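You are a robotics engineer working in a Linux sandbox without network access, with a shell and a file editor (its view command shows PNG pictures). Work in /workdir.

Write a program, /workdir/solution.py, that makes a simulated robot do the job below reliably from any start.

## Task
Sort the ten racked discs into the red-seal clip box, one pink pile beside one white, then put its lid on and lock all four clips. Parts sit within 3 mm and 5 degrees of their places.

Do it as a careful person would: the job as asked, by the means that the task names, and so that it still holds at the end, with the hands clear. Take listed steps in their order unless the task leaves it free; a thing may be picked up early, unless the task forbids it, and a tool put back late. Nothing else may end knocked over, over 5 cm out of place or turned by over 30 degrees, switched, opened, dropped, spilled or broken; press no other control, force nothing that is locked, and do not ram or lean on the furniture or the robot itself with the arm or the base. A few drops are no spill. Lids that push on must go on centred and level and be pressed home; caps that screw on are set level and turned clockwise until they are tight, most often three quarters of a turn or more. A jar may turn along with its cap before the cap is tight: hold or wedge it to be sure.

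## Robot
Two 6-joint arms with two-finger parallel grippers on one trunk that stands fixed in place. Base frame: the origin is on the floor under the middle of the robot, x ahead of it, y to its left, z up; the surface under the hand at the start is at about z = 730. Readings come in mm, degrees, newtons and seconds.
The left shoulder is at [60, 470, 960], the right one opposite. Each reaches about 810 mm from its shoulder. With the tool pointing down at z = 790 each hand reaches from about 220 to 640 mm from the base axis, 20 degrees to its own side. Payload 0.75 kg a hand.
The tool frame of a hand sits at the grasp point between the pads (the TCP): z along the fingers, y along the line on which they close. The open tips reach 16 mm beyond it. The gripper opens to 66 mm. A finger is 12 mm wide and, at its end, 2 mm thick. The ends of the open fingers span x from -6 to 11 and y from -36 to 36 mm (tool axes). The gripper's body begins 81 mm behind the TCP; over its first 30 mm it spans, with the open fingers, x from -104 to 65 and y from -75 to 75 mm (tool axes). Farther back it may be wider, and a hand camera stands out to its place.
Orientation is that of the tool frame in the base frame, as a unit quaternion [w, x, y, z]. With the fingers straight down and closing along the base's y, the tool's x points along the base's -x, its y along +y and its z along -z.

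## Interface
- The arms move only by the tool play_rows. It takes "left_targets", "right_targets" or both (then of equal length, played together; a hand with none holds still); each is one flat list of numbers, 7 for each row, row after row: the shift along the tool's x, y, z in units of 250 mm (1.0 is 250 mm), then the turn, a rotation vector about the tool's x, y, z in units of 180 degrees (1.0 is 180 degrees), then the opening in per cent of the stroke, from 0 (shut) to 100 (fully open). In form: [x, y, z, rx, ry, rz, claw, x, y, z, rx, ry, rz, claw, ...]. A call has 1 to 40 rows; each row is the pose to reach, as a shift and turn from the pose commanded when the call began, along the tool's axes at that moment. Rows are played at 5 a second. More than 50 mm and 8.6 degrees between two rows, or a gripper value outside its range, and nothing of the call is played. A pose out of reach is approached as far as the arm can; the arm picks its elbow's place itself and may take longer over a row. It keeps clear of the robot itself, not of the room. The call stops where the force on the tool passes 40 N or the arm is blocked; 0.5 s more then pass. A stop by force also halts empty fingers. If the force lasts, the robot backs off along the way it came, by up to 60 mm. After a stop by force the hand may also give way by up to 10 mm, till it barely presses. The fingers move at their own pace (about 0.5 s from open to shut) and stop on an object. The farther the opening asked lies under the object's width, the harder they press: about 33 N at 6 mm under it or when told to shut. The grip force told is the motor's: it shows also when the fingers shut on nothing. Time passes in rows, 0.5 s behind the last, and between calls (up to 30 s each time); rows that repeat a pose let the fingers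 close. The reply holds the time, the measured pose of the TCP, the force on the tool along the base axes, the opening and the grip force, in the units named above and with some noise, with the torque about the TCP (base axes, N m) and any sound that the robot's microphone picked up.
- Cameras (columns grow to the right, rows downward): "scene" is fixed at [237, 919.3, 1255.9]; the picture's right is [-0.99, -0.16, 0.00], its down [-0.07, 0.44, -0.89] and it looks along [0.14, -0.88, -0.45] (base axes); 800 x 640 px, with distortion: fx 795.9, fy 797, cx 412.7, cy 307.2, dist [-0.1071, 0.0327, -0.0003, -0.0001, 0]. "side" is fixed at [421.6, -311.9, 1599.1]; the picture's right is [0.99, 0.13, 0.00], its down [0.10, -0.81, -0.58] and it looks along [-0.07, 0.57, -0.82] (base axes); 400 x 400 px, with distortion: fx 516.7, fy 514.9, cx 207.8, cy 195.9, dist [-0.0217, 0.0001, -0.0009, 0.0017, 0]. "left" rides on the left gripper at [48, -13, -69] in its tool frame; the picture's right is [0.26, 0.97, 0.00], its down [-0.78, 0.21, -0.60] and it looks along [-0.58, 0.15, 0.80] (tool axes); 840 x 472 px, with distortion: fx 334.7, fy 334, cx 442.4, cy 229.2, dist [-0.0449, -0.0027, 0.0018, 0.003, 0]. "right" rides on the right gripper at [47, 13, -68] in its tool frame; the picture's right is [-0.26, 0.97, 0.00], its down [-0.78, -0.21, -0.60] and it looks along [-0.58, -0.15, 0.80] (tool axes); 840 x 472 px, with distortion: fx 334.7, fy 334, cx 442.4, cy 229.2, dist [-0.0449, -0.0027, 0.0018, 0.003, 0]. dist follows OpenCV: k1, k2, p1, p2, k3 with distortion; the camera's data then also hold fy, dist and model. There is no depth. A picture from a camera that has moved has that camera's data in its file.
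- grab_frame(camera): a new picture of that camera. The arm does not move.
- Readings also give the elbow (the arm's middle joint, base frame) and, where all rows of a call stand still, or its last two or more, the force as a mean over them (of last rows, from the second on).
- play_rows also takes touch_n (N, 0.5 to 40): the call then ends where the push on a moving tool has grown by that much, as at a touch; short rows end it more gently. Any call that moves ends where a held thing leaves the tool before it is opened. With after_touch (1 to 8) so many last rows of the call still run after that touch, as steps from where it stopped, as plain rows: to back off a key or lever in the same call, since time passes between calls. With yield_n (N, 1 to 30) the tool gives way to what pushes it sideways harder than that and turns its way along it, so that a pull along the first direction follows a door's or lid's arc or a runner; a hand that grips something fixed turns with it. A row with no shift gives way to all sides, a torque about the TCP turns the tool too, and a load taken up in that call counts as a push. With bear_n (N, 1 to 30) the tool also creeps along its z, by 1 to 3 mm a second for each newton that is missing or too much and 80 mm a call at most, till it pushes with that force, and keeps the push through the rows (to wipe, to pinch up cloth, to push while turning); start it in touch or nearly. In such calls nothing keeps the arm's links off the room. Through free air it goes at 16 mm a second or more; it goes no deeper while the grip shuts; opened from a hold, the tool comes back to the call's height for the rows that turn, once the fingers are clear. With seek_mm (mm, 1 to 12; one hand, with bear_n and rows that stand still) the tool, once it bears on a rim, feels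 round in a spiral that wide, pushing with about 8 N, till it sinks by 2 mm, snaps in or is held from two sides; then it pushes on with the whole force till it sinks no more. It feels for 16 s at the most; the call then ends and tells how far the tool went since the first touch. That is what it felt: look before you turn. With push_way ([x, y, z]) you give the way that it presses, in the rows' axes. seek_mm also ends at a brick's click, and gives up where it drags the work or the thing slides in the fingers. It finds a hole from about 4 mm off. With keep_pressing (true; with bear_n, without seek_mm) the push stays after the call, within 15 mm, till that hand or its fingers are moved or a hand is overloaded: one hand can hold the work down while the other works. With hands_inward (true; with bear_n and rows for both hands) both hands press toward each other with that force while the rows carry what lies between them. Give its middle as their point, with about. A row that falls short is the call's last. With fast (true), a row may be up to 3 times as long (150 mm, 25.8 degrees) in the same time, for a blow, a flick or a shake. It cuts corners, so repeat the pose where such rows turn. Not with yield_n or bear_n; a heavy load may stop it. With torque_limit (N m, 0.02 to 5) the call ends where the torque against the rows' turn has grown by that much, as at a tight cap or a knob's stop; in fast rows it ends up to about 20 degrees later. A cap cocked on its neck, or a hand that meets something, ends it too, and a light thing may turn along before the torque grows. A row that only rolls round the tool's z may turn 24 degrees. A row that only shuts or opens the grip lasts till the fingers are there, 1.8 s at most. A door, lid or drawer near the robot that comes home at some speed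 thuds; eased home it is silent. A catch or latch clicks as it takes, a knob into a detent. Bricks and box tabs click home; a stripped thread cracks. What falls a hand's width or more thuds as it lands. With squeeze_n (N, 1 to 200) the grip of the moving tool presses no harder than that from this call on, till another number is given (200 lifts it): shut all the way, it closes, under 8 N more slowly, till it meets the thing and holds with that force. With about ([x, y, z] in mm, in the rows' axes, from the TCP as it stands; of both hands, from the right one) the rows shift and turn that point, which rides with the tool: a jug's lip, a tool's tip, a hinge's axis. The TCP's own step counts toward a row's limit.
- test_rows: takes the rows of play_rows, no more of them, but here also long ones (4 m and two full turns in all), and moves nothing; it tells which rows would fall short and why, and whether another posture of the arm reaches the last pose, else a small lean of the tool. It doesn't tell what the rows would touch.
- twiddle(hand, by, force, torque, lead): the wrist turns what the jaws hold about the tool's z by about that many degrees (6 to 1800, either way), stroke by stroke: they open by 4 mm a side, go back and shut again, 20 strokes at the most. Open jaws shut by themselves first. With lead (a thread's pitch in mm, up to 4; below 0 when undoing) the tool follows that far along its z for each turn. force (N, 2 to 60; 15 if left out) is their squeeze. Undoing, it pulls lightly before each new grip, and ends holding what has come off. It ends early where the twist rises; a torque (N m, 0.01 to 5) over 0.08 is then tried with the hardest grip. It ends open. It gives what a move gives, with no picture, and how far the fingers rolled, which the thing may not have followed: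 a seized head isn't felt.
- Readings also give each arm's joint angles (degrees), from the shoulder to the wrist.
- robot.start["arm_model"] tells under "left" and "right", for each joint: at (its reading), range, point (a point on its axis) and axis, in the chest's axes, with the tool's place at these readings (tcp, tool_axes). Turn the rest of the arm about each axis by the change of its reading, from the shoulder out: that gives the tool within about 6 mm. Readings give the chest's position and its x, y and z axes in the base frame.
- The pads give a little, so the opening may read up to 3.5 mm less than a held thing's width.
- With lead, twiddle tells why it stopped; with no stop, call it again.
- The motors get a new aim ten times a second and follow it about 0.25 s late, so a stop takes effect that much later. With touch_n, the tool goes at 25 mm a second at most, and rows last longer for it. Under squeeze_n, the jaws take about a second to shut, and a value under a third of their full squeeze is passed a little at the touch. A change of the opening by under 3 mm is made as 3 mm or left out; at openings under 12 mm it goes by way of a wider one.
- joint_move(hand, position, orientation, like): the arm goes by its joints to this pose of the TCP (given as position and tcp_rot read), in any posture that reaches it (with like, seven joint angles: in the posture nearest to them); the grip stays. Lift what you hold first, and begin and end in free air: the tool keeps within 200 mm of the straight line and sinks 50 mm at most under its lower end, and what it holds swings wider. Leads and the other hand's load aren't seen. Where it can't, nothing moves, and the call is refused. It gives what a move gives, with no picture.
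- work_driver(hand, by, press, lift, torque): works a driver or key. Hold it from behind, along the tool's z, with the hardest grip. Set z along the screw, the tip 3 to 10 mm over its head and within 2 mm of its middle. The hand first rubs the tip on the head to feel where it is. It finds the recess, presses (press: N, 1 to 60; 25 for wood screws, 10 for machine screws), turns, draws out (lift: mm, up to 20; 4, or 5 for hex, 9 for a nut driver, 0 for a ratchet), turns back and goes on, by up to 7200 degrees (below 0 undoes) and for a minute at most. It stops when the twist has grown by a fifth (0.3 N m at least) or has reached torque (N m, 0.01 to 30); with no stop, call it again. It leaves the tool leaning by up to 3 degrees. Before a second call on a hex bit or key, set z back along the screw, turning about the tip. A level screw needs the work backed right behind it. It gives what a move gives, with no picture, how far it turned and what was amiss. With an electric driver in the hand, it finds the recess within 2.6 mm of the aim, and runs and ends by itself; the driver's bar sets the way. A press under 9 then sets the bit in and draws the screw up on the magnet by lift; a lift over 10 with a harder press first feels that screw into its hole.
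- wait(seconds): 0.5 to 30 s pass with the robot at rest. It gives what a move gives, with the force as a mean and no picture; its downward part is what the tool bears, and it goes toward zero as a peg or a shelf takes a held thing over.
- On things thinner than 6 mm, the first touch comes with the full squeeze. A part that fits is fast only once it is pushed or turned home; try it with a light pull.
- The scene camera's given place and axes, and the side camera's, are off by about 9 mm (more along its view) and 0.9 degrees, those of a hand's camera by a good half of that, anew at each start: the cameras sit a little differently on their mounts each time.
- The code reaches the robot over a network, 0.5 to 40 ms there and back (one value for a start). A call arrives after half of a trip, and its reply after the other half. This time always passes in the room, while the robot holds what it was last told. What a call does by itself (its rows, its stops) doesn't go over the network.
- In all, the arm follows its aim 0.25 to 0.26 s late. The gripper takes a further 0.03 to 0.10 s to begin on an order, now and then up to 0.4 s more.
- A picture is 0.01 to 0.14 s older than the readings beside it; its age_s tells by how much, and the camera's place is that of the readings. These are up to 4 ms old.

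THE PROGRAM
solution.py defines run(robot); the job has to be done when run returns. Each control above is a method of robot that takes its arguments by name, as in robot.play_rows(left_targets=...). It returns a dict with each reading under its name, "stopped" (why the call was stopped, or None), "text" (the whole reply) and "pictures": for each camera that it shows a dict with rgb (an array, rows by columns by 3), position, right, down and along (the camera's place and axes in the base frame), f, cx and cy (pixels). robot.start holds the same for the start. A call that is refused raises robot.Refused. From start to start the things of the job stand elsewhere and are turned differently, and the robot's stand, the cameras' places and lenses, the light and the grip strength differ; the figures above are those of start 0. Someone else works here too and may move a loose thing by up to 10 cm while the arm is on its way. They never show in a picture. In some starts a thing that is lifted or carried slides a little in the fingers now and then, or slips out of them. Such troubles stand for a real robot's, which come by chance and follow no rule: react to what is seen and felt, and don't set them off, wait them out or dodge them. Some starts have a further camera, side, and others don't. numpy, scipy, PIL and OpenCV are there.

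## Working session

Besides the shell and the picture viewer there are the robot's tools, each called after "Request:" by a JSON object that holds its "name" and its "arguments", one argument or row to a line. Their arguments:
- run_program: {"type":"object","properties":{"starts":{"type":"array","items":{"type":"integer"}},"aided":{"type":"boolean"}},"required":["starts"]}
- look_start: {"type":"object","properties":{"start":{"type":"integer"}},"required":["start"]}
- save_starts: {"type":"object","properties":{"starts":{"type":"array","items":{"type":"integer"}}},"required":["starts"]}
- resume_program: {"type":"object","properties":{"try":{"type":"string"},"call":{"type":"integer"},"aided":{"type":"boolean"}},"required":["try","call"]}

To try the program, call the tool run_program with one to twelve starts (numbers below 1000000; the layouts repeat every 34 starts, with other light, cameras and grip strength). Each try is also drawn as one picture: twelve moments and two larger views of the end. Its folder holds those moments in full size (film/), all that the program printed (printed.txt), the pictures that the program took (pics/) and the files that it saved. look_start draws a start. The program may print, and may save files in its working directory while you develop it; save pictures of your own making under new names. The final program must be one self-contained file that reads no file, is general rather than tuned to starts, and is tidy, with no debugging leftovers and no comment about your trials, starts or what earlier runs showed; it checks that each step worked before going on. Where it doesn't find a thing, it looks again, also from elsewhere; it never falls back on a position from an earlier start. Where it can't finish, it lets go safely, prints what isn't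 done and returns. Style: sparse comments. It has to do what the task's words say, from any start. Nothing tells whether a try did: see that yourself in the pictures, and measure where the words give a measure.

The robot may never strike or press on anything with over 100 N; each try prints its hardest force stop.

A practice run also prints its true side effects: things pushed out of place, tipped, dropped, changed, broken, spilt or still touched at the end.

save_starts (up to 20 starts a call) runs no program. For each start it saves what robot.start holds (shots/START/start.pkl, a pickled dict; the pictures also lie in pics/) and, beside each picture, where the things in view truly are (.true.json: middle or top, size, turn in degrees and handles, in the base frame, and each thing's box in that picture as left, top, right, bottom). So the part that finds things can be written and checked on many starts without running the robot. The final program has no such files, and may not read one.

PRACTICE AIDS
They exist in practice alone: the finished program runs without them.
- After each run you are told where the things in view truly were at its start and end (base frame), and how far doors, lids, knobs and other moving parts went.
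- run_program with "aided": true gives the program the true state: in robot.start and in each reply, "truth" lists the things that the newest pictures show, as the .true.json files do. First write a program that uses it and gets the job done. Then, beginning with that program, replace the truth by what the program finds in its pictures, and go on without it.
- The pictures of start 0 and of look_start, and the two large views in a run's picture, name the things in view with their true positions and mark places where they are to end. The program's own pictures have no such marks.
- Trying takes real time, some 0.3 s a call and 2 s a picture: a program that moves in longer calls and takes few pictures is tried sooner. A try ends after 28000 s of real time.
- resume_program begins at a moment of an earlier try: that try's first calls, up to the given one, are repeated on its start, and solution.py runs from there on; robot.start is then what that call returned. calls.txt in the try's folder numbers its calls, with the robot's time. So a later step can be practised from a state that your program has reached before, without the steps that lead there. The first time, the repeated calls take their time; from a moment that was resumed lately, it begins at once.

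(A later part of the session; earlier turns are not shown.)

```bash
cd /workdir; cat dev/src/60_job.py
```

```text
# ------------------------------------------------------------------- grips

BITE = 11.0
PICKING, LOWERING, PINCHING = 20.0, 28.0, 26.0
FLAP_ARC = ((12, -12), (9.5, -14), (7, -15.5), (5, -16.5), (3, -17.5), (1, -18))
LEANING = np.array([2.2, 1.2, 0.8, 2.0, 0.01, 1.5])
CLIP_TRIES = 4
SURVEY = (("left", 430, 230), ("left", 440, 60), ("left", 360, 20), ("left", 360, 200),
          ("right", 430, -70), ("right", 400, 50))
SLIDES = sorted(grid((-37, -30, -22, -12, -5, 0, 5, 12, 22, 30, 37), (-18, 0, 18), (0,)), key=norm)[1:]
PILE_END = {"pink": 0, "white": 180}


def disc_grip(D, flip, lean):
    return D @ spin(0, 0, flip) @ spin(0, lean, 0) @ up(DISC_R - BITE) @ DOWN @ shift(*-TIP)


def leaning(pile, way, tilt):
    """The frame at the top of a disc that stands on the pile's edge, by the end wall if way is 0.

    Its z runs down the disc, and its y out of the upper face.
    """
    return pile @ spin(0, 0, way) @ shift(DISC_R - 0.8, 0, 0) @ spin(0, -tilt, 0) @ up(2 * DISC_R) @ spin(0, 0, -90) @ DOWN


def disc_release(pile, height, way, tilt, flip):
    return (pile @ shift(-0.15 * height, 0, height + 1.5) @ inv(pile)
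            @ leaning(pile, way, tilt) @ up(DISC_R) @ spin(0, 0, flip))


def letting_down(pile, slope, way, tilt, flip):
    """The tool's pose, opened to LOWERING, at which the disc's top rests on the lower finger at this slope."""
    top = pose(leaning(pile, way, tilt)[:3, :3], leaning(pile, way, 90 - slope)[:3, 3])
    return top @ shift(0, LOWERING / 2, 8) @ spin(0, 0, flip) @ shift(*-TIP)


def lid_grip(end, side, flip, lean):
    """A pinch across a corner of the lid's ridge, in the lid's frame, with the outer finger the lower."""
    corner = level(72.8 * end, 45.3 * side, 4.8 * abs(np.sin(np.radians(lean))) - 2.0, np.degrees(np.arctan2(side, end)))
    return corner @ spin(0, 7, 0) @ spin(0, 0, flip) @ DOWN @ spin(0, lean, 0) @ shift(*-TIP)


def hooked(corner, height, pull):
    """The lid over its seat, with the held corner at this height and the opposite one bearing on the rim."""
    far, rise = -np.r_[corner * (LID - 7), 0], (height + 4) / 2
    tilt = np.degrees([-rise / (2 * far[1]), rise / (2 * far[0]), 0])
    return shift(*far + (*pull * corner, -4)) @ spin(*tilt) @ shift(*-far)


def straddle(k, outer, inner, along, flip, lean):
    """The tool's pose in the lid's frame, and its opening, with one tip on the lid and one on flap k.

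    The tips' places are measured outward from the flap's hinge.
    """
    out, down = outer[0] - inner, -2 - outer[1]
    middle = shift(HINGE[k % 2] + inner + out / 2, along, -2 - down / 2)
    roll = spin(0, np.degrees(np.arctan2(down, out)), 0) @ up(4.8 * abs(np.sin(np.radians(lean))))
    tool = spin(0, 0, flip) @ DOWN @ spin(0, lean, 0) @ shift(*-TIP)
    return spin(0, 0, 90 * k) @ middle @ roll @ tool, np.hypot(out, down)


# --------------------------------------------------------------------- job

class Job(Body):
    """The job as a series of steps, each chosen from the state that the last one left."""

    def __init__(self, robot):
        super().__init__(robot)
        self.uncalibrated = list(self.arms.values())
        self.counts = {"pink": 0, "white": 0}
        self.open_clips = {0, 1, 2, 3}
        self.tries = [0] * 4
        self.lid_on = self.inspected = False
        self.last = self.arms["left"]

    def next_step(self):
        world = self.world
        if self.uncalibrated:
            return self.calibrate
        if self.lost:
            return self.survey
        if isinstance(world.disc.parent, Arm):
            return self.lay_disc
        if world.racked:
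            return self.pick_disc
        if isinstance(world.lid.parent, Arm):
            return self.lay_lid
        if not self.lid_on:
            return self.pick_lid
        if any(self.tries[k] < CLIP_TRIES for k in self.open_clips):
            return self.lock_clip
        return None if self.inspected else self.inspect

    def progress(self):
        return sum(self.counts.values()) + self.lid_on - len(self.open_clips)

    def work(self):
        best, idle, troubles = self.progress(), 0, 0
        while self.next_step() and idle < 24 and troubles < 9:
            try:
                self.next_step()()
            except Trouble as trouble:
                print("Trying again:", trouble)
                troubles += 1
                self.withdraw()
            idle += 1
            if self.progress() > best:
                best, idle, troubles = self.progress(), 0, 0
            for arm in self.arms.values():
                arm.whim = 3.0 * troubles
        self.finish()

    def finish(self):
        for arm in sorted(self.arms.values(), key=lambda arm: not self.held(arm)):
            for step in (self.set_down, self.park):
                with contextlib.suppress(Trouble):
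                    step(arm)
        missing = 2 * len(SLOTS) - sum(self.counts.values())
        if missing:
            print(f"Not done: {missing} of the discs are not on their piles.")
        if not self.lid_on:
            print("Not done: the lid is not on the box.")
        if self.open_clips:
            print(f"Not done: {len(self.open_clips)} of the clips are not locked.")

    def set_down(self, arm):
        """Lowers what the hand still holds to a free spot on the table and lets it go."""
        held, options = self.held(arm), []
        if not held:
            return
        for x, y, yaw, flip in grid(range(260, 561, 60), range(-300, 481, 60), range(0, 360, 90), (0, 180)):
            spot = level(x, y, TABLE, yaw)
            T = (spot @ up(10) if held.kind == "lid" else disc_release(spot, 2, 0, 40, flip)) @ inv(held.local)
            options.append((0, [T, up(70) @ T], T))
        best = choose(arm, self.room(arm), options, PINCHING, need=1, ample=2)
        if not best:
            raise Trouble("there is no free spot on the table")
        self.travel(arm, up(70) @ best[1])
        self.straight(arm, best[1], step=6)
        self.grip(arm, PINCHING)
        self.world.place(held, held.pose)
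        self.straight(arm, up(70) @ arm.pose)

    def withdraw(self):
        world = self.world
        for arm in self.arms.values():
            if arm.pose[2, 3] < 950:
                with contextlib.suppress(Trouble):
                    self.straight(arm, up(50) @ arm.pose, step=10)
        if not isinstance(world.disc.parent, Arm):
            world.drop_disc()

    # Finding things

    def calibrate(self):
        """Finds how a hand's camera sits, from its own fingers against the wall."""
        arm = self.uncalibrated[0]
        best = 0, arm.given_mount
        for y, tilt in ((300, 35), (200, 45), (380, 25)):
            self.go(arm, shift(380, y * np.sign(arm.shoulder[1]), 1050) @ DOWN @ spin(0, -tilt, 0))
            shots = []
            for opening in (22, 44, 66):
                self.grip(arm, opening, 4)
                shots.append((View(arm.side, self.robot.grab_frame(camera=arm.side)["pictures"][arm.side]), arm.opening))
            mount, share = fit_mount(shots, arm.given_mount)
            best = max(best, (share, mount), key=lambda fit: fit[0])
            if share > 0.78:
                break
        self.world.place(self.world.cameras[arm.side], best[1], parent=arm)
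        self.uncalibrated.remove(arm)

    def look(self, arm):
        """Takes a picture, and seeks what is no longer in its place. Returns the things seen."""
        world, view = self.world, self.picture(arm.side)
        held = self.held(arm)
        if held:
            world.doubt(held, 0.03 * SLIDING[held.kind])
        seen = world.update(view)
        if held and held not in seen and world.follow_slide(view, held):
            seen.append(held)
        for thing in (world.lid, *world.racks, world.box):
            if thing in seen or thing.parent is not None or not thing.tracked:
                continue
            if thing.local is None:
                found = (thing is world.lid or world.lid.local is not None) and world.find(view, thing)
            else:
                found = (thing.visible >= 50 or self.lost) and world.find(view, thing, thing.pose)
            if not found and self.lost and thing is world.lid and thing.local is not None and not self.lid_on:
                found = any(world.find(view, thing, height=TABLE + z) for z in (LID_ON_TABLE, LID_ON_BLOCK, LID_ON_BOX))
            if found:
                seen.append(thing)
        self.view = view
        return seen

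    def viewpoint(self, arm, target, distance, R, opening, tried=()):
        """A free pose, turned about as by R, from which the hand's camera looks down on the target."""
        world, options = self.world, []
        aside = -0.6 * np.sign(world.lid.local[1, 3]) if world.lid.parent is arm else 0
        for tilt, yaw in itertools.product(grid(*[(-30, -15, 0, 15, 30)] * 2, (0,)), range(0, 360, 30)):
            T = sighting(turn(tilt) @ turn(yaw * Z) @ R, world.cameras[arm.side].local, target, distance, aside)
            slant = np.degrees(np.arccos(np.clip(-T[2, 2], -1, 1)))
            cost = norm(tilt) / 10 + min(yaw, 360 - yaw) / 10 + max(slant - 15, 0) / 4
            options.append((cost + 15 * sum(gap(T, old)[1] < 45 for old in tried), [T], T))
        best = choose(arm, self.room(arm), options, max(arm.opening, opening or 0), need=8, ample=20)

    def survey(self):
        """Looks over the whole table with both hands."""
        world, seen = self.world, set()
        wanted = {world.box, world.lid, *(disc.rack for disc in world.racked)}
        wanted = {thing for thing in wanted if thing.parent is None and thing.tracked}
        for distance, yaw in ((420, 0), (360, 30), (450, -30)):
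            for side, x, y in SURVEY:
                arm = self.arms[side]
                opening = None if self.held(arm) else STROKE
                T = self.viewpoint(arm, (x, y, TABLE), distance, turn(yaw * Z) @ DOWN[:3, :3], opening)
                if T is not None:
                    self.travel(arm, T, opening)
                    now = self.look(arm)
                    seen.update(now)
                    if world.block_pose is None and world.lid in now:
                        world.find_wall(self.view)
            if wanted <= seen:
                break
        else:
            raise Trouble("not everything was found on the table")
        self.lost = False
        if world.block_pose is None:
            world.block_pose = world.lid.pose @ up(-LID_ON_BLOCK)
            if not world.wall_score:
                world.place(world.wall, shift(world.lid.pose[0, 3] + 75, 0, TABLE))

    def sight(self, arm, thing, R, opening=None):
        """Looks at a thing from above with the tool turned about as by R; if need be, from other places."""
        tried = []
        for distance in (220, 290, 360, 260):
            target = thing.pose[:3, 3] + (BOX[2] if thing is self.world.box else 0) * Z
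            T = self.viewpoint(arm, target, distance, R, opening, tried)
            if T is not None:
                tried.append(T)
                self.travel(arm, T, opening)
                seen = self.look(arm)
                if thing in seen and thing.count >= 35:
                    return seen
        self.lost = True
        raise Trouble(f"the {thing.kind} is not where it was")

    def arrive(self, arm, goal, thing, opening=None, signs=()):
        """Travels to goal(), over a thing, and makes sure that the thing is still there."""
        aimed = goal()
        self.travel(arm, aimed, opening)
        if not {thing, *signs} & set(self.look(arm)):
            self.sight(arm, thing, aimed[:3, :3])
            if gap(aimed, goal())[0] < 15:
                self.travel(arm, goal())
                self.look(arm)
        if gap(aimed, goal())[0] >= 15:
            raise Trouble(f"the {thing.kind} has moved")

    def approach(self, arm, goal, heights, wanted=()):
        """Comes down to goal(0) in stages, and corrects the aim from a picture at each."""
        for height in heights:
            self.straight(arm, goal(height), step=10)
            self.nudge(arm, goal(height), within=1.2, tries=2)
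            aimed, seen = goal(height), self.look(arm)
            if wanted and not set(wanted) & set(seen):
                raise Trouble(f"the {wanted[0].kind} was lost from sight")
            if gap(aimed, goal(height))[0] > 8:
                raise Trouble("the aim has shifted")
        self.nudge(arm, goal(heights[-1]))

    def slide(self, thing, reachable):
        """Slides a thing a little, by both fingertips on its top, to where reachable() holds."""
        world, start = self.world, thing.local
        for move in SLIDES:
            move = move + 4 * unit(move)
            thing.local = shift(*move) @ start
            allowed = (thing is world.lid or norm(thing.slid + move) < 45) and not crowded(world, thing)
            thing.local = shift(*move - 4 * unit(move)) @ start
            helps = allowed and reachable()
            thing.local = start
            if helps:
                break
        else:
            raise Trouble(f"no arm reaches far enough at the {thing.kind}")
        spots = [(0, 0, -2)] if thing is world.lid else [(0, y, RACK[2]) for y in (-18, 18, -54, 54)]
        grips = [level(*spot, yaw) @ DOWN @ shift(*-TIP) for spot in spots for yaw in range(0, 360, 30)]
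        options = [(0, [start @ G, shift(*move) @ start @ G, up(45) @ start @ G], G) for G in grips]
        room = Room(world, [thing, *(t for t in world.loose if t.parent is thing)])
        choices = [(*best, arm) for arm in self.arms.values() if (best := choose(arm, room, options, 40))]
        if not choices:
            raise Trouble(f"no arm reaches the {thing.kind}")
        _, grip, arm = min(choices, key=lambda choice: choice[0])
        self.arrive(arm, lambda: up(45) @ thing.pose @ grip, thing, 40)
        start, force = thing.pose, -10 * Z + 4 * unit(move)
        self.straight(arm, start @ grip, step=6)
        commands = [arm.bearing(shift(*share * move) @ start @ grip, force) for share in np.linspace(0, 1, 10)]
        self.push(arm, commands, [40] * len(commands))
        self.straight(arm, up(45) @ arm.pose, step=9)
        world.place(thing, shift(*move) @ start, 6 * RESTING)
        self.sight(arm, thing, arm.pose[:3, :3])
        thing.slid += thing.pose[:3, 3] - start[:3, 3]

    # Discs

    def pile_frame(self, colour):
        """The frame on top of a pile, with x toward its end of the box."""
        return spin(0, 0, PILE_END[colour]) @ shift(PILE_X, 0, BOX_FLOOR + DISC_PITCH * self.counts[colour])

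    def plan_pick(self, arm, room, disc):
        options, seated, drawn = [], disc.drawn(0), up(45) @ disc.drawn(30)
        for plan in itertools.product((0, 180), range(-70, 71, 10)):
            G = disc_grip(seated, *plan)
            options.append((abs(plan[1]) / 15, [G, up(75) @ G, disc_grip(drawn, *plan)], plan))
        return choose(arm, room, options, PICKING, need=3)
< truncated lines 318-369 >
...e fingers came up empty")

    def hand_over(self, giver):
        """Passes the disc to the other hand, in the air between the two."""
        world, choices = self.world, []
        taker = next(arm for arm in self.arms.values() if arm is not giver)
        sign, room = np.sign(giver.shoulder[1]), Room(world)
        held = shift(*world.disc.local[:3, 3])
        for y, yaw in itertools.product((-40, 0, 40), (-15, 0, 15)):
            centre = level(360, y, 930, 90 + yaw)
            gives = [(0, [T], T) for T in (centre @ spin(0, 60 * sign, 0) @ spin(0, 0, flip) @ DOWN @ inv(held)
                                           for flip in (0, 180))]
            takes = [(0, [G, G @ up(-70)], G) for G in (disc_grip(centre, 0, -60 * sign),
                                                        disc_grip(centre, 180, 60 * sign))]
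            give, take = choose(giver, room, gives, 26), choose(taker, room, takes, 30)
            if give and take:
                choices.append((give[0] + take[0], give[1], take[1]))
        if not choices:
            raise Trouble("the hands cannot meet")
        _, give, take = min(choices, key=lambda choice: choice[0])
        grip = inv(give @ world.disc.local) @ take
        self.travel(giver, give)
        self.look(giver)

        def goal(back):
            return world.disc.pose @ grip @ up(-back)

        self.go(taker, goal(70), 30)
        self.look(taker)
        self.approach(taker, goal, (30, 0), [world.disc])
        self.take_disc(taker)
        self.grip(giver, 26)
        self.straight(giver, giver.pose @ up(-60), step=12)
        self.look(taker)

    def lay_disc(self):
        world = self.world
        arm, colour = world.disc.parent, world.current.colour
        best = self.plan_lay(arm, colour, world.disc.local)
        if not best:
            return self.hand_over(arm)

        def goal(height=75):
            return disc_release(world.box.pose @ self.pile_frame(colour), height, *best[1]) @ inv(world.disc.local)

        self.arrive(arm, goal, world.box)
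        if world.current.colour != colour:
            return
        self.approach(arm, goal, (20, 0), [world.box, *world.piles.values()])
        R, (way, tilt, flip) = arm.pose[:3, :3], best[1]
        pile = world.box.pose @ self.pile_frame(colour)
        aside = shift(np.clip(TIP[0] - world.disc.local[0, 3], -4, 4), 0, 0)
        rise = DISC_PITCH * (max(self.counts.values()) - self.counts[colour])
        slopes = np.linspace(74 - tilt, np.degrees(np.arcsin((13 + rise) / (2 * DISC_R))), 6)
        top = self.pile_frame(colour) @ up(DISC_T / 2) @ spin(90, 0, 0)
        self.grip(arm, 9, 2)
        self.counts[colour] += 1
        world.place(world.disc, inv(world.box.pose) @ leaning(pile, way, 90 - slopes[-1]) @ up(DISC_R), LEANING, world.box)
        self.straight(arm, *[letting_down(pile, slope, way, tilt, flip) @ aside for slope in slopes],
                      step=6, opening=LOWERING)
        self.steer_disc(arm, pile @ spin(0, 0, way))
        world.drop_disc()
        world.place(world.piles[colour], top, (3, 0.2, 3, 0.2, 0.01, 0.2), world.box)
        back = arm.pose @ up(-14)
        self.straight(arm, back, step=5, rest=0)
        self.straight(arm, up(60) @ back, step=20)
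        self.sight(arm, world.box, R, STROKE)

    def steer_disc(self, arm, pile):
        """Rolls a disc that leans on the finger along the end wall, till it is over the middle of its pile."""
        world = self.world
        pile = inv(world.box.pose) @ pile
        for _ in range(3):
            if world.disc not in self.look(arm):
                return
            frame = world.box.pose @ pile
            disc, finger = ((inv(frame) @ T)[1, 3] for T in (world.disc.pose, arm.pose @ shift(*TIP)))
            move = np.clip(-2 * disc, 2 * (disc - finger - 6), 2 * (disc - finger + 6))
            if abs(disc) < 0.7 or move * disc > -0.5:
                return
            self.straight(arm, shift(*move * frame[:3, 1]) @ arm.pose, step=2, rest=2)
            world.place(world.disc, shift(*move / 2 * pile[:3, 1]) @ world.disc.local, 0.6 * LEANING, world.box)

    # Lid

    def lid_seat(self, half_turn):
        return self.world.box.pose @ spin(0, 0, half_turn) @ up(LID_ON_BOX)

    def lid_misfit(self):
        """How far the lid's highest corner lies above its seat."""
        corners = grid((-1, 1), (-1, 1), (0,)) * (*LID - 5, 1)
        return apply(self.world.lid.pose, corners)[:, 2].max() - TABLE - LID_ON_BOX

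    def plan_seating(self, arm, room, held):
        corner, options = np.sign(apply(inv(held), TIP)[:2]), []
        for half_turn in (0, 180):
            low, high = (self.lid_seat(half_turn) @ hooked(corner, h, 0) @ inv(held) for h in (3, 20))
            options.append((0, [low, high, up(35) @ high], (half_turn, corner)))
        return choose(arm, room, options, PINCHING)

    def plan_lid(self, arm):
        world, options = self.world, []
        rooms = Room(world, [world.lid, world.box]), Room(world, [world.lid])
        for plan in itertools.product((1, -1), (1, -1), (90, -90), range(-30, 31, 10)):
            grip = lid_grip(*plan)
            cost = abs(plan[3]) / 3 + 8 * (inv(grip)[1, 3] * arm.given_mount[1, 3] > 0)
            G = world.lid.pose @ grip
            pick = choose(arm, rooms[int(world.lid.height < TABLE + BOX[2])], [(cost, [G, up(50) @ G], 0)], PINCHING)
            lay = pick and self.plan_seating(arm, rooms[0], inv(grip))
            if lay:
                options.append((pick[0] + lay[0], arm, plan))
        return options

    def pick_lid(self):
        world = self.world
        options = [option for arm in self.arms.values() for option in self.plan_lid(arm)]
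        if not options:
            raise Trouble("no arm reaches both the lid and the box")
        _, arm, plan = min(options, key=lambda option: option[0])

        def goal(height=50):
            return up(height) @ world.lid.pose @ lid_grip(*plan)

        self.arrive(arm, goal, world.lid, PINCHING)
        self.approach(arm, goal, (24, 9), [world.lid])
        for height in (5, 2, 0):
            self.nudge(arm, goal(height), within=0.3, tries=1)
        self.send(arm, [arm.command] * 6, [23, 20, 17, 0, 0, 0])
        if not 8 < arm.opening < 20:
            self.grip(arm, PINCHING)
            raise Trouble("the fingers missed the lid's ridge")
        if world.lid.height == TABLE + LID_ON_BLOCK:
            world.block_pose = world.lid.pose @ up(-LID_ON_BLOCK)
        self.lid_slides(arm)
        world.box.tracked = True
        self.straight(arm, up(15) @ arm.pose, step=4, rest=0)
        self.straight(arm, up(40) @ arm.pose, step=10, rest=2)
        self.look(arm)

    def lid_slides(self, arm):
        """The lid is in the fingers, and may have turned about the pinch."""
        world = self.world
        local = inv(arm.pose) @ world.lid.pose
        world.place(world.lid, local, (0.3,) * 6, arm)
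        A = adjoint(shift(*-TIP) @ local)
        world.cover[world.block[world.lid], world.block[world.lid]] += A @ np.diag(np.square((1.5, 0.8, 0.6, 4, 4, 3))) @ A.T

    def lay_lid(self):
        """Hooks the lid's far corner over the rim, draws it back against the box and lets the rest down."""
        world = self.world
        arm = world.lid.parent
        best = self.plan_seating(arm, Room(world, [world.box]), world.lid.local)
        if not best:
            raise Trouble("the box is out of the arm's reach")
        half_turn, corner = best[1]

        def goal(lift, height=20, pull=-3.5):
            return up(lift) @ self.lid_seat(half_turn) @ hooked(corner, height, pull) @ inv(world.lid.local)

        before = world.box.pose
        for yaw in (0, 40, -40, 80):
            seen = self.sight(arm, world.box, turn(yaw * Z) @ goal(0, 3)[:3, :3])
            if world.lid in seen and world.lid.share > 0.85:
                break
            world.doubt(world.lid, 0.5 * SLIDING["lid"])
        if gap(before, world.box.pose)[0] > 10:
            raise Trouble("the box has moved")
        self.travel(arm, goal(35))
        self.look(arm)
        self.approach(arm, goal, (16,), [world.lid])
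        self.snaps = 0
        for stage in ((8, 20, -3.5), (0, 20, -3.5), (0, 20, 3), (0, 12, 3.7), (0, 7, 4.2), (0, 3, 4.5)):
            self.straight(arm, goal(*stage), step=3)
            self.nudge(arm, goal(*stage), within=0.8, tries=1)
        self.grip(arm, PINCHING - 2)
        world.place(world.lid, self.lid_seat(half_turn) @ shift(*3.5 * corner, 1), (3, 3, 3, 2, 2, 2))
        world.doubt(world.box, 4 * RESTING)
        world.lid.height, world.box.tracked = TABLE + LID_ON_BOX, False
        for pile in world.piles.values():
            pile.tracked = False
        self.straight(arm, up(40) @ arm.pose, step=8)
        if not self.lid_seated(arm) and not any(self.rub_lid(arm, radius) for radius in (4, 6)):
            raise Trouble("the lid is not seated")
        self.lid_on = True
        world.place(world.lid, level(*world.lid.pose[:2, 3], world.lid.height, heading(world.lid.pose)), RESTING)
        world.place(world.box, up(-LID_ON_BOX), parent=world.lid)

    def lid_seated(self, arm):
        """The lid snaps as it drops over the rim, and then lies low and level."""
        for yaw in (0, 60):
            self.sight(arm, self.world.lid, turn(yaw * Z) @ arm.pose[:3, :3], STROKE)
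        return self.lid_misfit() < (2.2 if self.snaps else 0.5)

    def rub_lid(self, arm, radius):
        """Circles a lid that rests on the rim under both fingertips. Returns whether that has seated it."""
        world = self.world
        grips = [level(0, 0, -1, yaw) @ DOWN @ shift(*-TIP) for yaw in (90, -90)]

        def middle():
            off = (heading(world.box.pose) - heading(world.lid.pose) + 90) % 180 - 90
            return level(*world.lid.pose[:2, 3], TABLE + LID_ON_BOX, heading(world.lid.pose)), np.clip(off, -4, 4)

        options = [(0, [middle()[0] @ G, up(45) @ middle()[0] @ G], G) for G in grips]
        best = choose(arm, Room(world, [world.lid, world.box]), options, 60)
        if not best or self.lid_misfit() > 9:
            return False
        self.arrive(arm, lambda: up(45) @ middle()[0] @ best[1], world.lid, 60)
        (L, off), angles = middle(), np.radians(np.arange(0, 720, 20))
        self.straight(arm, up(2) @ L @ best[1], step=6)
        circles = [level(radius * np.cos(a), radius * np.sin(a), 0, off + 0.75 * radius * np.sin(2.5 * a)) for a in angles]
        for part in ([np.eye(4)] * 3, circles[:18], circles[18:] + [np.eye(4)] * 2):
            self.push(arm, [arm.bearing(L @ T @ best[1], -4 * Z) for T in part], [60] * len(part))
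        self.straight(arm, up(45) @ arm.pose, step=9)
        world.doubt(world.lid, (3, 3, 2, 1, 1, 2))
        return self.lid_seated(arm)

    # Clips

    def plan_clips(self):
        """Ways to lock the open clips, as (cost, arm, clip, plan)."""
        world, choices = self.world, []
        L, room = world.lid.pose, Room(world, [world.lid, world.box])
        for arm, k in itertools.product(self.arms.values(), (k for k in self.open_clips if self.tries[k] < CLIP_TRIES)):
            spread, options = FLAP_HALF[k % 2] - 22, []
            for plan in itertools.product((-48, -38), (0, -spread, spread), (90, -90), range(-40, 41, 10)):
                (first, wide), (last, narrow) = (straddle(k, outer, *plan) for outer in (FLAP_ARC[0], FLAP_ARC[-1]))
                cost = (48 + plan[0]) / 10 + abs(plan[1]) / 8 + abs(plan[3]) / 5
                options.append((cost, [L @ last @ up(-45), L @ last, L @ first, up(45) @ L @ first], plan))
            best = choose(arm, room, options, (50, 50, 62, 62))
            if best:
                choices.append((best[0] + 4 * (arm is not self.last) + 20 * self.tries[k], arm, k, best[1]))
        return choices

    def squeeze_flap(self, arm, k, plan):
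        """One finger holds the lid down while the other folds the flap and squeezes it. Returns whether it clicked."""
        L, clicks = self.world.lid.pose, self.clicks
        outward = (L @ spin(0, 0, 90 * k))[:3, 0]

        def stage(outer, inner, press):
            grip, width = straddle(k, outer, inner, *plan[1:])
            return arm.bearing(L @ grip, -press * (Z + (12 - outer[0]) / 90 * outward)), width

        commands, widths = zip(*(stage(outer, plan[0], press) for outer, press in
                                 zip(FLAP_ARC[:1] * 2 + FLAP_ARC, (5, 10, 14, 17, 20, 20, 20, 20))))
        with contextlib.suppress(Trouble):
            self.push(arm, commands + commands[-1:] * 3, [*widths, *widths[-1] - np.array([3, 6, 6])])
            for depth, press in ((20, 22), (21.5, 24), (22.5, 25)):
                if self.clicks == clicks:
                    inner = 2 - np.sqrt(max(arm.opening, 32) ** 2 - (depth - 2) ** 2)
                    command = stage((2, -depth), inner, press)[0]
                    self.push(arm, [(arm.command + command) / 2] + [command] * 2, [arm.opening - 6.5] * 3)
        # Opening the fingers now would jerk the box and scatter the piles.
        with contextlib.suppress(Trouble):
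            self.push(arm, np.linspace(arm.command, arm.bearing(arm.pose, 0 * Z), 7)[1:], [arm.asked] * 6)
        return self.clicks > clicks

    def lock_clip(self):
        world, choices = self.world, self.plan_clips()
        if not choices:
            return self.slide(world.lid, self.plan_clips)
        _, arm, k, plan = min(choices, key=lambda choice: choice[0])
        self.last = arm
        grip, width = straddle(k, FLAP_ARC[0], *plan)

        def goal(height=45):
            return up(height) @ world.lid.pose @ grip

        self.arrive(arm, goal, world.lid, width)
        self.approach(arm, goal, (24,), [world.lid])
        self.straight(arm, goal(0), step=4)
        self.tries[k] += 1
        self.inspected = False
        world.doubt(world.lid, 4 * RESTING)
        if self.squeeze_flap(arm, k, plan):
            self.open_clips.remove(k)
        self.straight(arm, arm.pose @ up(-45), step=9)
        self.look(arm)
        if k in self.open_clips:
            raise Trouble("a clip did not click")

    def inspect(self):
        """Looks down on the box to see that no flap has sprung open again."""
        world, arm, hazes = self.world, self.last, {k: [] for k in range(4)}
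        for yaw in (0, 60, -60, 120, -120):
            self.sight(arm, world.lid, turn(yaw * Z) @ DOWN[:3, :3], STROKE)
            for k, seen in hazes.items():
                haze = flap_haze(self.view, world.lid.pose, k, world.wall.pose)
                seen += [] if haze is None else [haze]
            if min(map(len, hazes.values())) >= 2:
                break
        for k, seen in hazes.items():
            if seen and np.median(seen) > 0.18:
                self.open_clips.add(k)
                self.tries[k] = max(self.tries[k], CLIP_TRIES - 2)
        self.inspected = True


def run(robot):
    Job(robot).work()
```

Request:
{"name": "run_program", "arguments": {
  "starts": [83,87,70,72,78,91],
  "aided": true
}}

```text
start 83: the program ran to its end; ended at 737 s after 550 calls; force stops 0; side effects: none; picture: runs/058_start83/film.png
truly, at the start (base frame, mm): red-seal clip box middle [336.0, 266.0, 760.0], turned 180.0 degrees; greeting disc middle [237.0, 403.0, 775.0], turned -97.0 degrees; greeting disc middle [272.0, 399.0, 775.0], turned -97.0 degrees; greeting disc middle [308.0, 395.0, 775.0], turned -97.0 degrees; greeting disc middle [344.0, 390.0, 775.0], turned -97.0 degrees; greeting disc middle [380.0, 386.0, 775.0], turned -97.0 degrees; greeting disc middle [331.0, -4.0, 775.0], turned -91.0 degrees; greeting disc middle [367.0, -5.0, 775.0], turned -91.0 degrees; greeting disc middle [403.0, -5.0, 775.0], turned -91.0 degrees; greeting disc middle [439.0, -6.0, 775.0], turned -91.0 degrees; greeting disc middle [475.0, -7.0, 775.0], turned -91.0 degrees; red-seal lid middle [512.0, 190.0, 776.0], turned -94.0 degrees; disc rack middle [403.0, -5.0, 744.0], turned -91.0 degrees; disc rack middle [308.0,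 395.0, 744.0], turned -97.0 degrees; red lid one-dot clip middle [505.0, 98.0, 780.0], turned to 0.0 degrees (shut 90.0, open 0.0); red lid four-dot clip middle [447.0, 195.0, 780.0], turned to 0.0 degrees (shut 90.0, open 0.0)
truly, at the end (base frame, mm): red-seal clip box middle [337.0, 266.0, 760.0], turned 179.0 degrees; greeting disc middle [373.0, 265.0, 736.0], turned -101.0 degrees; greeting disc middle [302.0, 267.0, 733.0], turned -83.0 degrees; greeting disc middle [373.0, 264.0, 733.0], turned -99.0 degrees; greeting disc middle [373.0, 265.0, 734.0], turned -99.0 degrees; greeting disc middle [302.0, 267.0, 735.0], turned -84.0 degrees; greeting disc middle [302.0, 268.0, 737.0], turned -93.0 degrees; greeting disc middle [302.0, 268.0, 736.0], turned -94.0 degrees; greeting disc middle [373.0, 266.0, 739.0], turned -77.0 degrees; greeting disc middle [373.0, 266.0, 740.0], turned -68.0 degrees; red-seal lid middle [337.0, 266.0, 792.0], turned 179.0 degrees; red lid four-dot clip middle [338.0, 321.0, 785.0], turned to 90.0 degrees (shut 90.0, open 0.0); disc rack middle [308.0, 395.0, 744.0], turned -97.0 degrees; red lid one-dot clip middle [255.0, 267.0, 785.0], turned to 90.0 degrees (shut 90.0, open 0.0); red lid three-dot clip middle [420.0, 265.0, 785.0], turned to 90.0 degrees (shut 90.0, open 0.0); red lid two-dot clip middle [337.0, 211.0, 785.0], turned to 90.0 degrees (shut 90.0, open 0.0)
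truly, parts that move: red lid one-dot clip turns from 90 (shut) to 0 (open) degrees: 0 at the start, 0 to 90 on the way, 90 at the end; red lid four-dot clip turns from 90 (shut) to 0 (open) degrees: 0 at the start, 0 to 90 on the way, 90 at the end; red lid three-dot clip turns from 90 (shut) to 0 (open) degrees: 0 at the start, 0 to 90 on the way, 90 at the end; red lid two-dot clip turns from 90 (shut) to 0 (open) degrees: 0 at the start, 0 to 90 on the way, 90 at the end
Trying again: the lid is not seated

start 87: the program ran to its end; ended at 682 s after 486 calls; force stops 0; side effects: none; picture: runs/058_start87/film.png
truly, at the start (base frame, mm): red-seal clip box middle [318.0, 47.0, 760.0], turned -7.0 degrees; greeting disc middle [223.0, 238.0, 775.0], turned -91.0 degrees; greeting disc middle [259.0, 238.0, 775.0], turned -91.0 degrees; greeting disc middle [295.0, 237.0, 775.0], turned -91.0 degrees; greeting disc middle [331.0, 236.0, 775.0], turned -91.0 degrees; greeting disc middle [367.0, 235.0, 775.0], turned -91.0 degrees; greeting disc middle [389.0, -159.0, 775.0], turned -110.0 degrees; greeting disc middle [423.0, -171.0, 775.0], turned -110.0 degrees; greeting disc middle [457.0, -184.0, 775.0], turned -110.0 degrees; greeting disc middle [490.0, -196.0, 775.0], turned -110.0 degrees; greeting disc middle [524.0, -208.0, 775.0], turned -110.0 degrees; red-seal lid middle [494.0, 68.0, 776.0], turned -85.0 degrees; red lid four-dot clip middle [429.0, 62.0, 780.0], turned to 0.0 degrees (shut 90.0, open 0.0); disc rack middle [295.0, 237.0, 744.0], turned -91.0 degrees; red lid three-dot clip middle [485.0, 160.0, 780.0], turned to 0.0 degrees (shut 90.0, open 0.0); disc rack middle [457.0, -184.0, 744.0], turned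 -110.0 degrees
truly, at the end (base frame, mm): red-seal clip box middle [330.0, 48.0, 760.0], turned -5.0 degrees; greeting disc middle [294.0, 50.0, 739.0], turned -88.0 degrees; greeting disc middle [365.0, 45.0, 733.0], turned -105.0 degrees; greeting disc middle [295.0, 52.0, 733.0], turned -87.0 degrees; greeting disc middle [295.0, 54.0, 734.0], turned -87.0 degrees; greeting disc middle [365.0, 46.0, 735.0], turned -106.0 degrees; greeting disc middle [365.0, 45.0, 737.0], turned -103.0 degrees; greeting disc middle [294.0, 51.0, 736.0], turned -88.0 degrees; greeting disc middle [365.0, 47.0, 736.0], turned -106.0 degrees; greeting disc middle [294.0, 53.0, 737.0], turned -72.0 degrees; greeting disc middle [295.0, 51.0, 740.0], turned -28.0 degrees; red-seal lid middle [330.0, 48.0, 792.0], turned -5.0 degrees; disc rack middle [298.0, 236.0, 744.0], turned -90.0 degrees
truly, parts that move: red lid four-dot clip turns from 90 (shut) to 0 (open) degrees: 0 at the start, 0 to 90 on the way, 90 at the end; red lid three-dot clip turns from 90 (shut) to 0 (open) degrees: 0 at the start, 0 to 90 on the way, 90 at the end; red lid one-dot clip turns from 90 (shut) to 0 (open) degrees: 0 at the start, 0 to 90 on the way, 90 at the end; red lid two-dot clip turns from 90 (shut) to 0 (open) degrees: 0 at the start, 0 to 90 on the way, 90 at the end

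start 70: the program ran to its end; ended at 969 s after 636 calls; force stops 0; side effects: none; picture: runs/058_start70/film.png
truly, at the start (base frame, mm): red-seal clip box middle [442.0, 104.0, 760.0], turned -79.0 degrees; greeting disc middle [416.0, 279.0, 775.0], turned -72.0 degrees; greeting disc middle [450.0, 290.0, 775.0], turned -72.0 degrees; greeting disc middle [484.0, 301.0, 775.0], turned -72.0 degrees; greeting disc middle [519.0, 311.0, 775.0], turned -72.0 degrees; greeting disc middle [553.0, 322.0, 775.0], turned -72.0 degrees; greeting disc middle [456.0, -69.0, 775.0], turned -124.0 degrees; greeting disc middle [486.0, -89.0, 775.0], turned -124.0 degrees; greeting disc middle [516.0, -109.0, 775.0], turned -124.0 degrees; greeting disc middle [546.0, -128.0, 775.0], turned -124.0 degrees; greeting disc middle [576.0, -148.0, 775.0], turned -124.0 degrees; red-seal lid middle [577.0, 119.0, 776.0], turned -79.0 degrees; red lid four-dot clip middle [513.0, 107.0, 780.0], turned to 0.0 degrees (shut 90.0, open 0.0); disc rack middle [484.0, 301.0, 744.0], turned -72.0 degrees; red lid three-dot clip middle [560.0, 210.0, 780.0], turned to 0.0 degrees (shut 90.0, open 0.0); disc rack middle [516.0, -109.0, 744.0], turned -124.0 degrees
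truly, at the end (base frame, mm): red-seal clip box middle [449.0, 107.0, 760.0], turned -77.0 degrees; greeting disc middle [440.0, 141.0, 736.0], turned -160.0 degrees; greeting disc middle [456.0, 72.0, 733.0], turned 21.0 degrees; greeting disc middle [440.0, 142.0, 733.0], turned -159.0 degrees; greeting disc middle [440.0, 141.0, 734.0], turned -160.0 degrees; greeting disc middle [457.0, 72.0, 735.0], turned 21.0 degrees; greeting disc middle [456.0, 72.0, 737.0], turned 150.0 degrees; greeting disc middle [438.0, 141.0, 739.0], turned -129.0 degrees; greeting disc middle [455.0, 72.0, 736.0], turned 155.0 degrees; greeting disc middle [439.0, 141.0, 737.0], turned -127.0 degrees; greeting disc middle [439.0, 141.0, 740.0], turned -135.0 degrees; red-seal lid middle [449.0, 107.0, 792.0], turned -77.0 degrees; disc rack middle [480.0, 300.0, 744.0], turned -71.0 degrees; red lid three-dot clip middle [430.0, 187.0, 785.0], turned to 90.0 degrees (shut 90.0, open 0.0)
truly, parts that move: red lid four-dot clip turns from 90 (shut) to 0 (open) degrees: 0 at the start, 0 to 90 on the way, 90 at the end; red lid three-dot clip turns from 90 (shut) to 0 (open) degrees: 0 at the start, 0 to 90 on the way, 90 at the end; red lid one-dot clip turns from 90 (shut) to 0 (open) degrees: 0 at the start, 0 to 90 on the way, 90 at the end; red lid two-dot clip turns from 90 (shut) to 0 (open) degrees: 0 at the start, 0 to 90 on the way, 90 at the end
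Trying again: a clip did not click
Trying again: a clip did not click
Not done: 1 of the clips are not locked.

start 72: the program ran to its end; ended at 568 s after 373 calls; force stops 0; side effects: none; picture: runs/058_start72/film.png
truly, at the start (base frame, mm): red-seal clip box middle [344.0, 28.0, 760.0], turned -156.0 degrees; greeting disc middle [329.0, 292.0, 775.0], turned -86.0 degrees; greeting disc middle [365.0, 294.0, 775.0], turned -86.0 degrees; greeting disc middle [401.0, 296.0, 775.0], turned -86.0 degrees; greeting disc middle [437.0, 299.0, 775.0], turned -86.0 degrees; greeting disc middle [473.0, 301.0, 775.0], turned -86.0 degrees; greeting disc middle [238.0, -112.0, 775.0], turned -99.0 degrees; greeting disc middle [274.0, -118.0, 775.0], turned -99.0 degrees; greeting disc middle [309.0, -123.0, 775.0], turned -99.0 degrees; greeting disc middle [345.0, -129.0, 775.0], turned -99.0 degrees; greeting disc middle [380.0, -135.0, 775.0], turned -99.0 degrees; red-seal lid middle [511.0, 55.0, 776.0], turned -73.0 degrees; disc rack middle [401.0, 296.0, 744.0], turned -86.0 degrees; red lid three-dot clip middle [484.0, 143.0, 780.0], turned to 0.0 degrees (shut 90.0, open 0.0); disc rack middle [309.0, -123.0, 744.0], turned -99.0 degrees; red lid four-dot clip middle [449.0, 36.0, 780.0], turned to 0.0 degrees (shut 90.0, open 0.0)
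truly, at the end (base frame, mm): red-seal clip box middle [342.0, 27.0, 760.0], turned -156.0 degrees; greeting disc middle [375.0, 41.0, 736.0], turned -70.0 degrees; greeting disc middle [309.0, 14.0, 735.0], turned -58.0 degrees; greeting disc middle [374.0, 44.0, 733.0], turned -72.0 degrees; greeting disc middle [374.0, 43.0, 735.0], turned -71.0 degrees; greeting disc middle [309.0, 13.0, 733.0], turned -57.0 degrees; greeting disc middle [238.0, -112.0, 775.0], turned -99.0 degrees; greeting disc middle [274.0, -118.0, 775.0], turned -99.0 degrees; greeting disc middle [309.0, -123.0, 775.0], turned -99.0 degrees; greeting disc middle [345.0, -129.0, 775.0], turned -99.0 degrees; greeting disc middle [380.0, -135.0, 775.0], turned -99.0 degrees; red-seal lid middle [511.0, 55.0, 776.0], turned -73.0 degrees; disc rack middle [404.0, 296.0, 744.0], turned -86.0 degrees; red lid three-dot clip middle [484.0, 143.0, 780.0], turned to 0.0 degrees (shut 90.0, open 0.0); red lid four-dot clip middle [449.0, 36.0, 780.0], turned to 0.0 degrees (shut 90.0, open 0.0); lid block middle [511.0, 55.0, 752.0], turned -73.0 degrees
truly, parts that move: red lid three-dot clip turns from 90 (shut) to 0 (open) degrees: 0 at the start, 0 to 0 on the way, 0 at the end; red lid four-dot clip turns from 90 (shut) to 0 (open) degrees: 0 at the start, 0 to 0 on the way, 0 at the end; red lid one-dot clip turns from 90 (shut) to 0 (open) degrees: 0 at the start, 0 to 0 on the way, 0 at the end; red lid two-dot clip turns from 90 (shut) to 0 (open) degrees: 0 at the start, 0 to 0 on the way, 0 at the end
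Trying again: the rack is not where it was
Trying again: the rack is not where it was
Trying again: the rack is not where it was
Trying again: the rack is not where it was
Trying again: the fingers came up empty
Trying again: the rack is not where it was

start 78: the program ran to its end; ended at 747 s after 511 calls; force stops 0; side effects: none; picture: runs/058_start78/film.png
truly, at the start (base frame, mm): red-seal clip box middle [360.0, 212.0, 760.0], turned 177.0 degrees; greeting disc middle [325.0, 360.0, 775.0], turned -78.0 degrees; greeting disc middle [360.0, 368.0, 775.0], turned -78.0 degrees; greeting disc middle [395.0, 375.0, 775.0], turned -78.0 degrees; greeting disc middle [431.0, 383.0, 775.0], turned -78.0 degrees; greeting disc middle [466.0, 390.0, 775.0], turned -78.0 degrees; greeting disc middle [343.0, -79.0, 775.0], turned -87.0 degrees; greeting disc middle [379.0, -77.0, 775.0], turned -87.0 degrees; greeting disc middle [415.0, -75.0, 775.0], turned -87.0 degrees; greeting disc middle [450.0, -73.0, 775.0], turned -87.0 degrees; greeting disc middle [486.0, -70.0, 775.0], turned -87.0 degrees; red-seal lid middle [555.0, 190.0, 776.0], turned -76.0 degrees; disc rack middle [415.0, -75.0, 744.0], turned -87.0 degrees; disc rack middle [395.0, 375.0, 744.0], turned -78.0 degrees; red lid three-dot clip middle [533.0, 280.0, 780.0], turned to 0.0 degrees (shut 90.0, open 0.0); red lid four-dot clip middle [492.0, 175.0, 780.0], turned to 0.0 degrees (shut 90.0, open 0.0)
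truly, at the end (base frame, mm): red-seal clip box middle [354.0, 211.0, 760.0], turned 177.0 degrees; greeting disc middle [326.0, 208.0, 734.0], turned -84.0 degrees; greeting disc middle [389.0, 209.0, 735.0], turned -101.0 degrees; greeting disc middle [324.0, 207.0, 733.0], turned -81.0 degrees; greeting disc middle [325.0, 209.0, 739.0], turned -85.0 degrees; greeting disc middle [389.0, 209.0, 736.0], turned -99.0 degrees; greeting disc middle [389.0, 206.0, 738.0], turned -69.0 degrees; greeting disc middle [330.0, 212.0, 740.0], turned -113.0 degrees; greeting disc middle [389.0, 205.0, 737.0], turned -69.0 degrees; greeting disc middle [329.0, 212.0, 742.0], turned -125.0 degrees; greeting disc middle [318.0, 211.0, 742.0], turned -132.0 degrees; red-seal lid middle [500.0, 183.0, 764.0], turned -99.0 degrees; red lid three-dot clip middle [513.0, 273.0, 780.0], turned to 0.0 degrees (shut 90.0, open 0.0); red lid two-dot clip middle [558.0, 170.0, 792.0], turned to 0.0 degrees (shut 90.0, open 0.0); lid block middle [555.0, 190.0, 752.0], turned -76.0 degrees; red lid four-dot clip middle [440.0, 195.0, 743.0], turned to -0.2 degrees (shut 90.0, open 0.0)
truly, parts that move: red lid three-dot clip turns from 90 (shut) to 0 (open) degrees: 0 at the start, 0 to 0 on the way, 0 at the end; red lid four-dot clip turns from 90 (shut) to 0 (open) degrees: 0 at the start, -0.2 to 0 on the way, -0.2 at the end; red lid one-dot clip turns from 90 (shut) to 0 (open) degrees: 0 at the start, 0 to 0 on the way, 0 at the end; red lid two-dot clip turns from 90 (shut) to 0 (open) degrees: 0 at the start, 0 to 0 on the way, 0 at the end
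Trying again: the aim has shifted
Trying again: the box was lost from sight
Trying again: the fingers missed the lid's ridge
Trying again: the lid is not where it was
Trying again: not everything was found on the table
Trying again: not everything was found on the table

start 91: the program ran to its end; ended at 685 s after 485 calls; force stops 0; side effects: none; picture: runs/058_start91/film.png
truly, at the start (base frame, mm): red-seal clip box middle [306.0, 213.0, 760.0], turned -107.0 degrees; greeting disc middle [282.0, 457.0, 775.0], turned -99.0 degrees; greeting disc middle [317.0, 451.0, 775.0], turned -99.0 degrees; greeting disc middle [353.0, 445.0, 775.0], turned -99.0 degrees; greeting disc middle [388.0, 439.0, 775.0], turned -99.0 degrees; greeting disc middle [424.0, 433.0, 775.0], turned -99.0 degrees; greeting disc middle [304.0, -52.0, 775.0], turned -84.0 degrees; greeting disc middle [340.0, -48.0, 775.0], turned -84.0 degrees; greeting disc middle [376.0, -44.0, 775.0], turned -84.0 degrees; greeting disc middle [411.0, -40.0, 775.0], turned -84.0 degrees; greeting disc middle [447.0, -36.0, 775.0], turned -84.0 degrees; red-seal lid middle [481.0, 185.0, 776.0], turned -111.0 degrees; disc rack middle [376.0, -44.0, 744.0], turned -84.0 degrees; red lid one-dot clip middle [449.0, 99.0, 780.0], turned to 0.0 degrees (shut 90.0, open 0.0); disc rack middle [353.0, 445.0, 744.0], turned -99.0 degrees; red lid three-dot clip middle [514.0, 272.0, 780.0], turned to 0.0 degrees (shut 90.0, open 0.0)
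truly, at the end (base frame, mm): red-seal clip box middle [311.0, 213.0, 760.0], turned -105.0 degrees; greeting disc middle [318.0, 248.0, 736.0], turned 174.0 degrees; greeting disc middle [300.0, 179.0, 735.0], turned 157.0 degrees; greeting disc middle [318.0, 248.0, 733.0], turned 172.0 degrees; greeting disc middle [318.0, 248.0, 734.0], turned 173.0 degrees; greeting disc middle [301.0, 179.0, 733.0], turned 157.0 degrees; greeting disc middle [303.0, 178.0, 736.0], turned -22.0 degrees; greeting disc middle [320.0, 248.0, 737.0], turned -2.0 degrees; greeting disc middle [300.0, 179.0, 737.0], turned -18.0 degrees; greeting disc middle [318.0, 248.0, 739.0], turned -5.0 degrees; greeting disc middle [320.0, 248.0, 740.0], turned 1.0 degrees; red-seal lid middle [311.0, 213.0, 792.0], turned 74.0 degrees; red lid one-dot clip middle [334.0, 293.0, 785.0], turned to 90.0 degrees (shut 90.0, open 0.0); disc rack middle [350.0, 446.0, 744.0], turned -99.0 degrees; red lid two-dot clip middle [258.0, 228.0, 785.0], turned to 90.0 degrees (shut 90.0, open 0.0); red lid four-dot clip middle [365.0, 199.0, 785.0], turned to 90.0 degrees (shut 90.0, open 0.0)
truly, parts that move: red lid one-dot clip turns from 90 (shut) to 0 (open) degrees: 0 at the start, 0 to 90 on the way, 90 at the end; red lid three-dot clip turns from 90 (shut) to 0 (open) degrees: 0 at the start, 0 to 90 on the way, 90 at the end; red lid four-dot clip turns from 90 (shut) to 0 (open) degrees: 0 at the start, 0 to 90 on the way, 90 at the end; red lid two-dot clip turns from 90 (shut) to 0 (open) degrees: 0 at the start, 0 to 90 on the way, 90 at the end
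```

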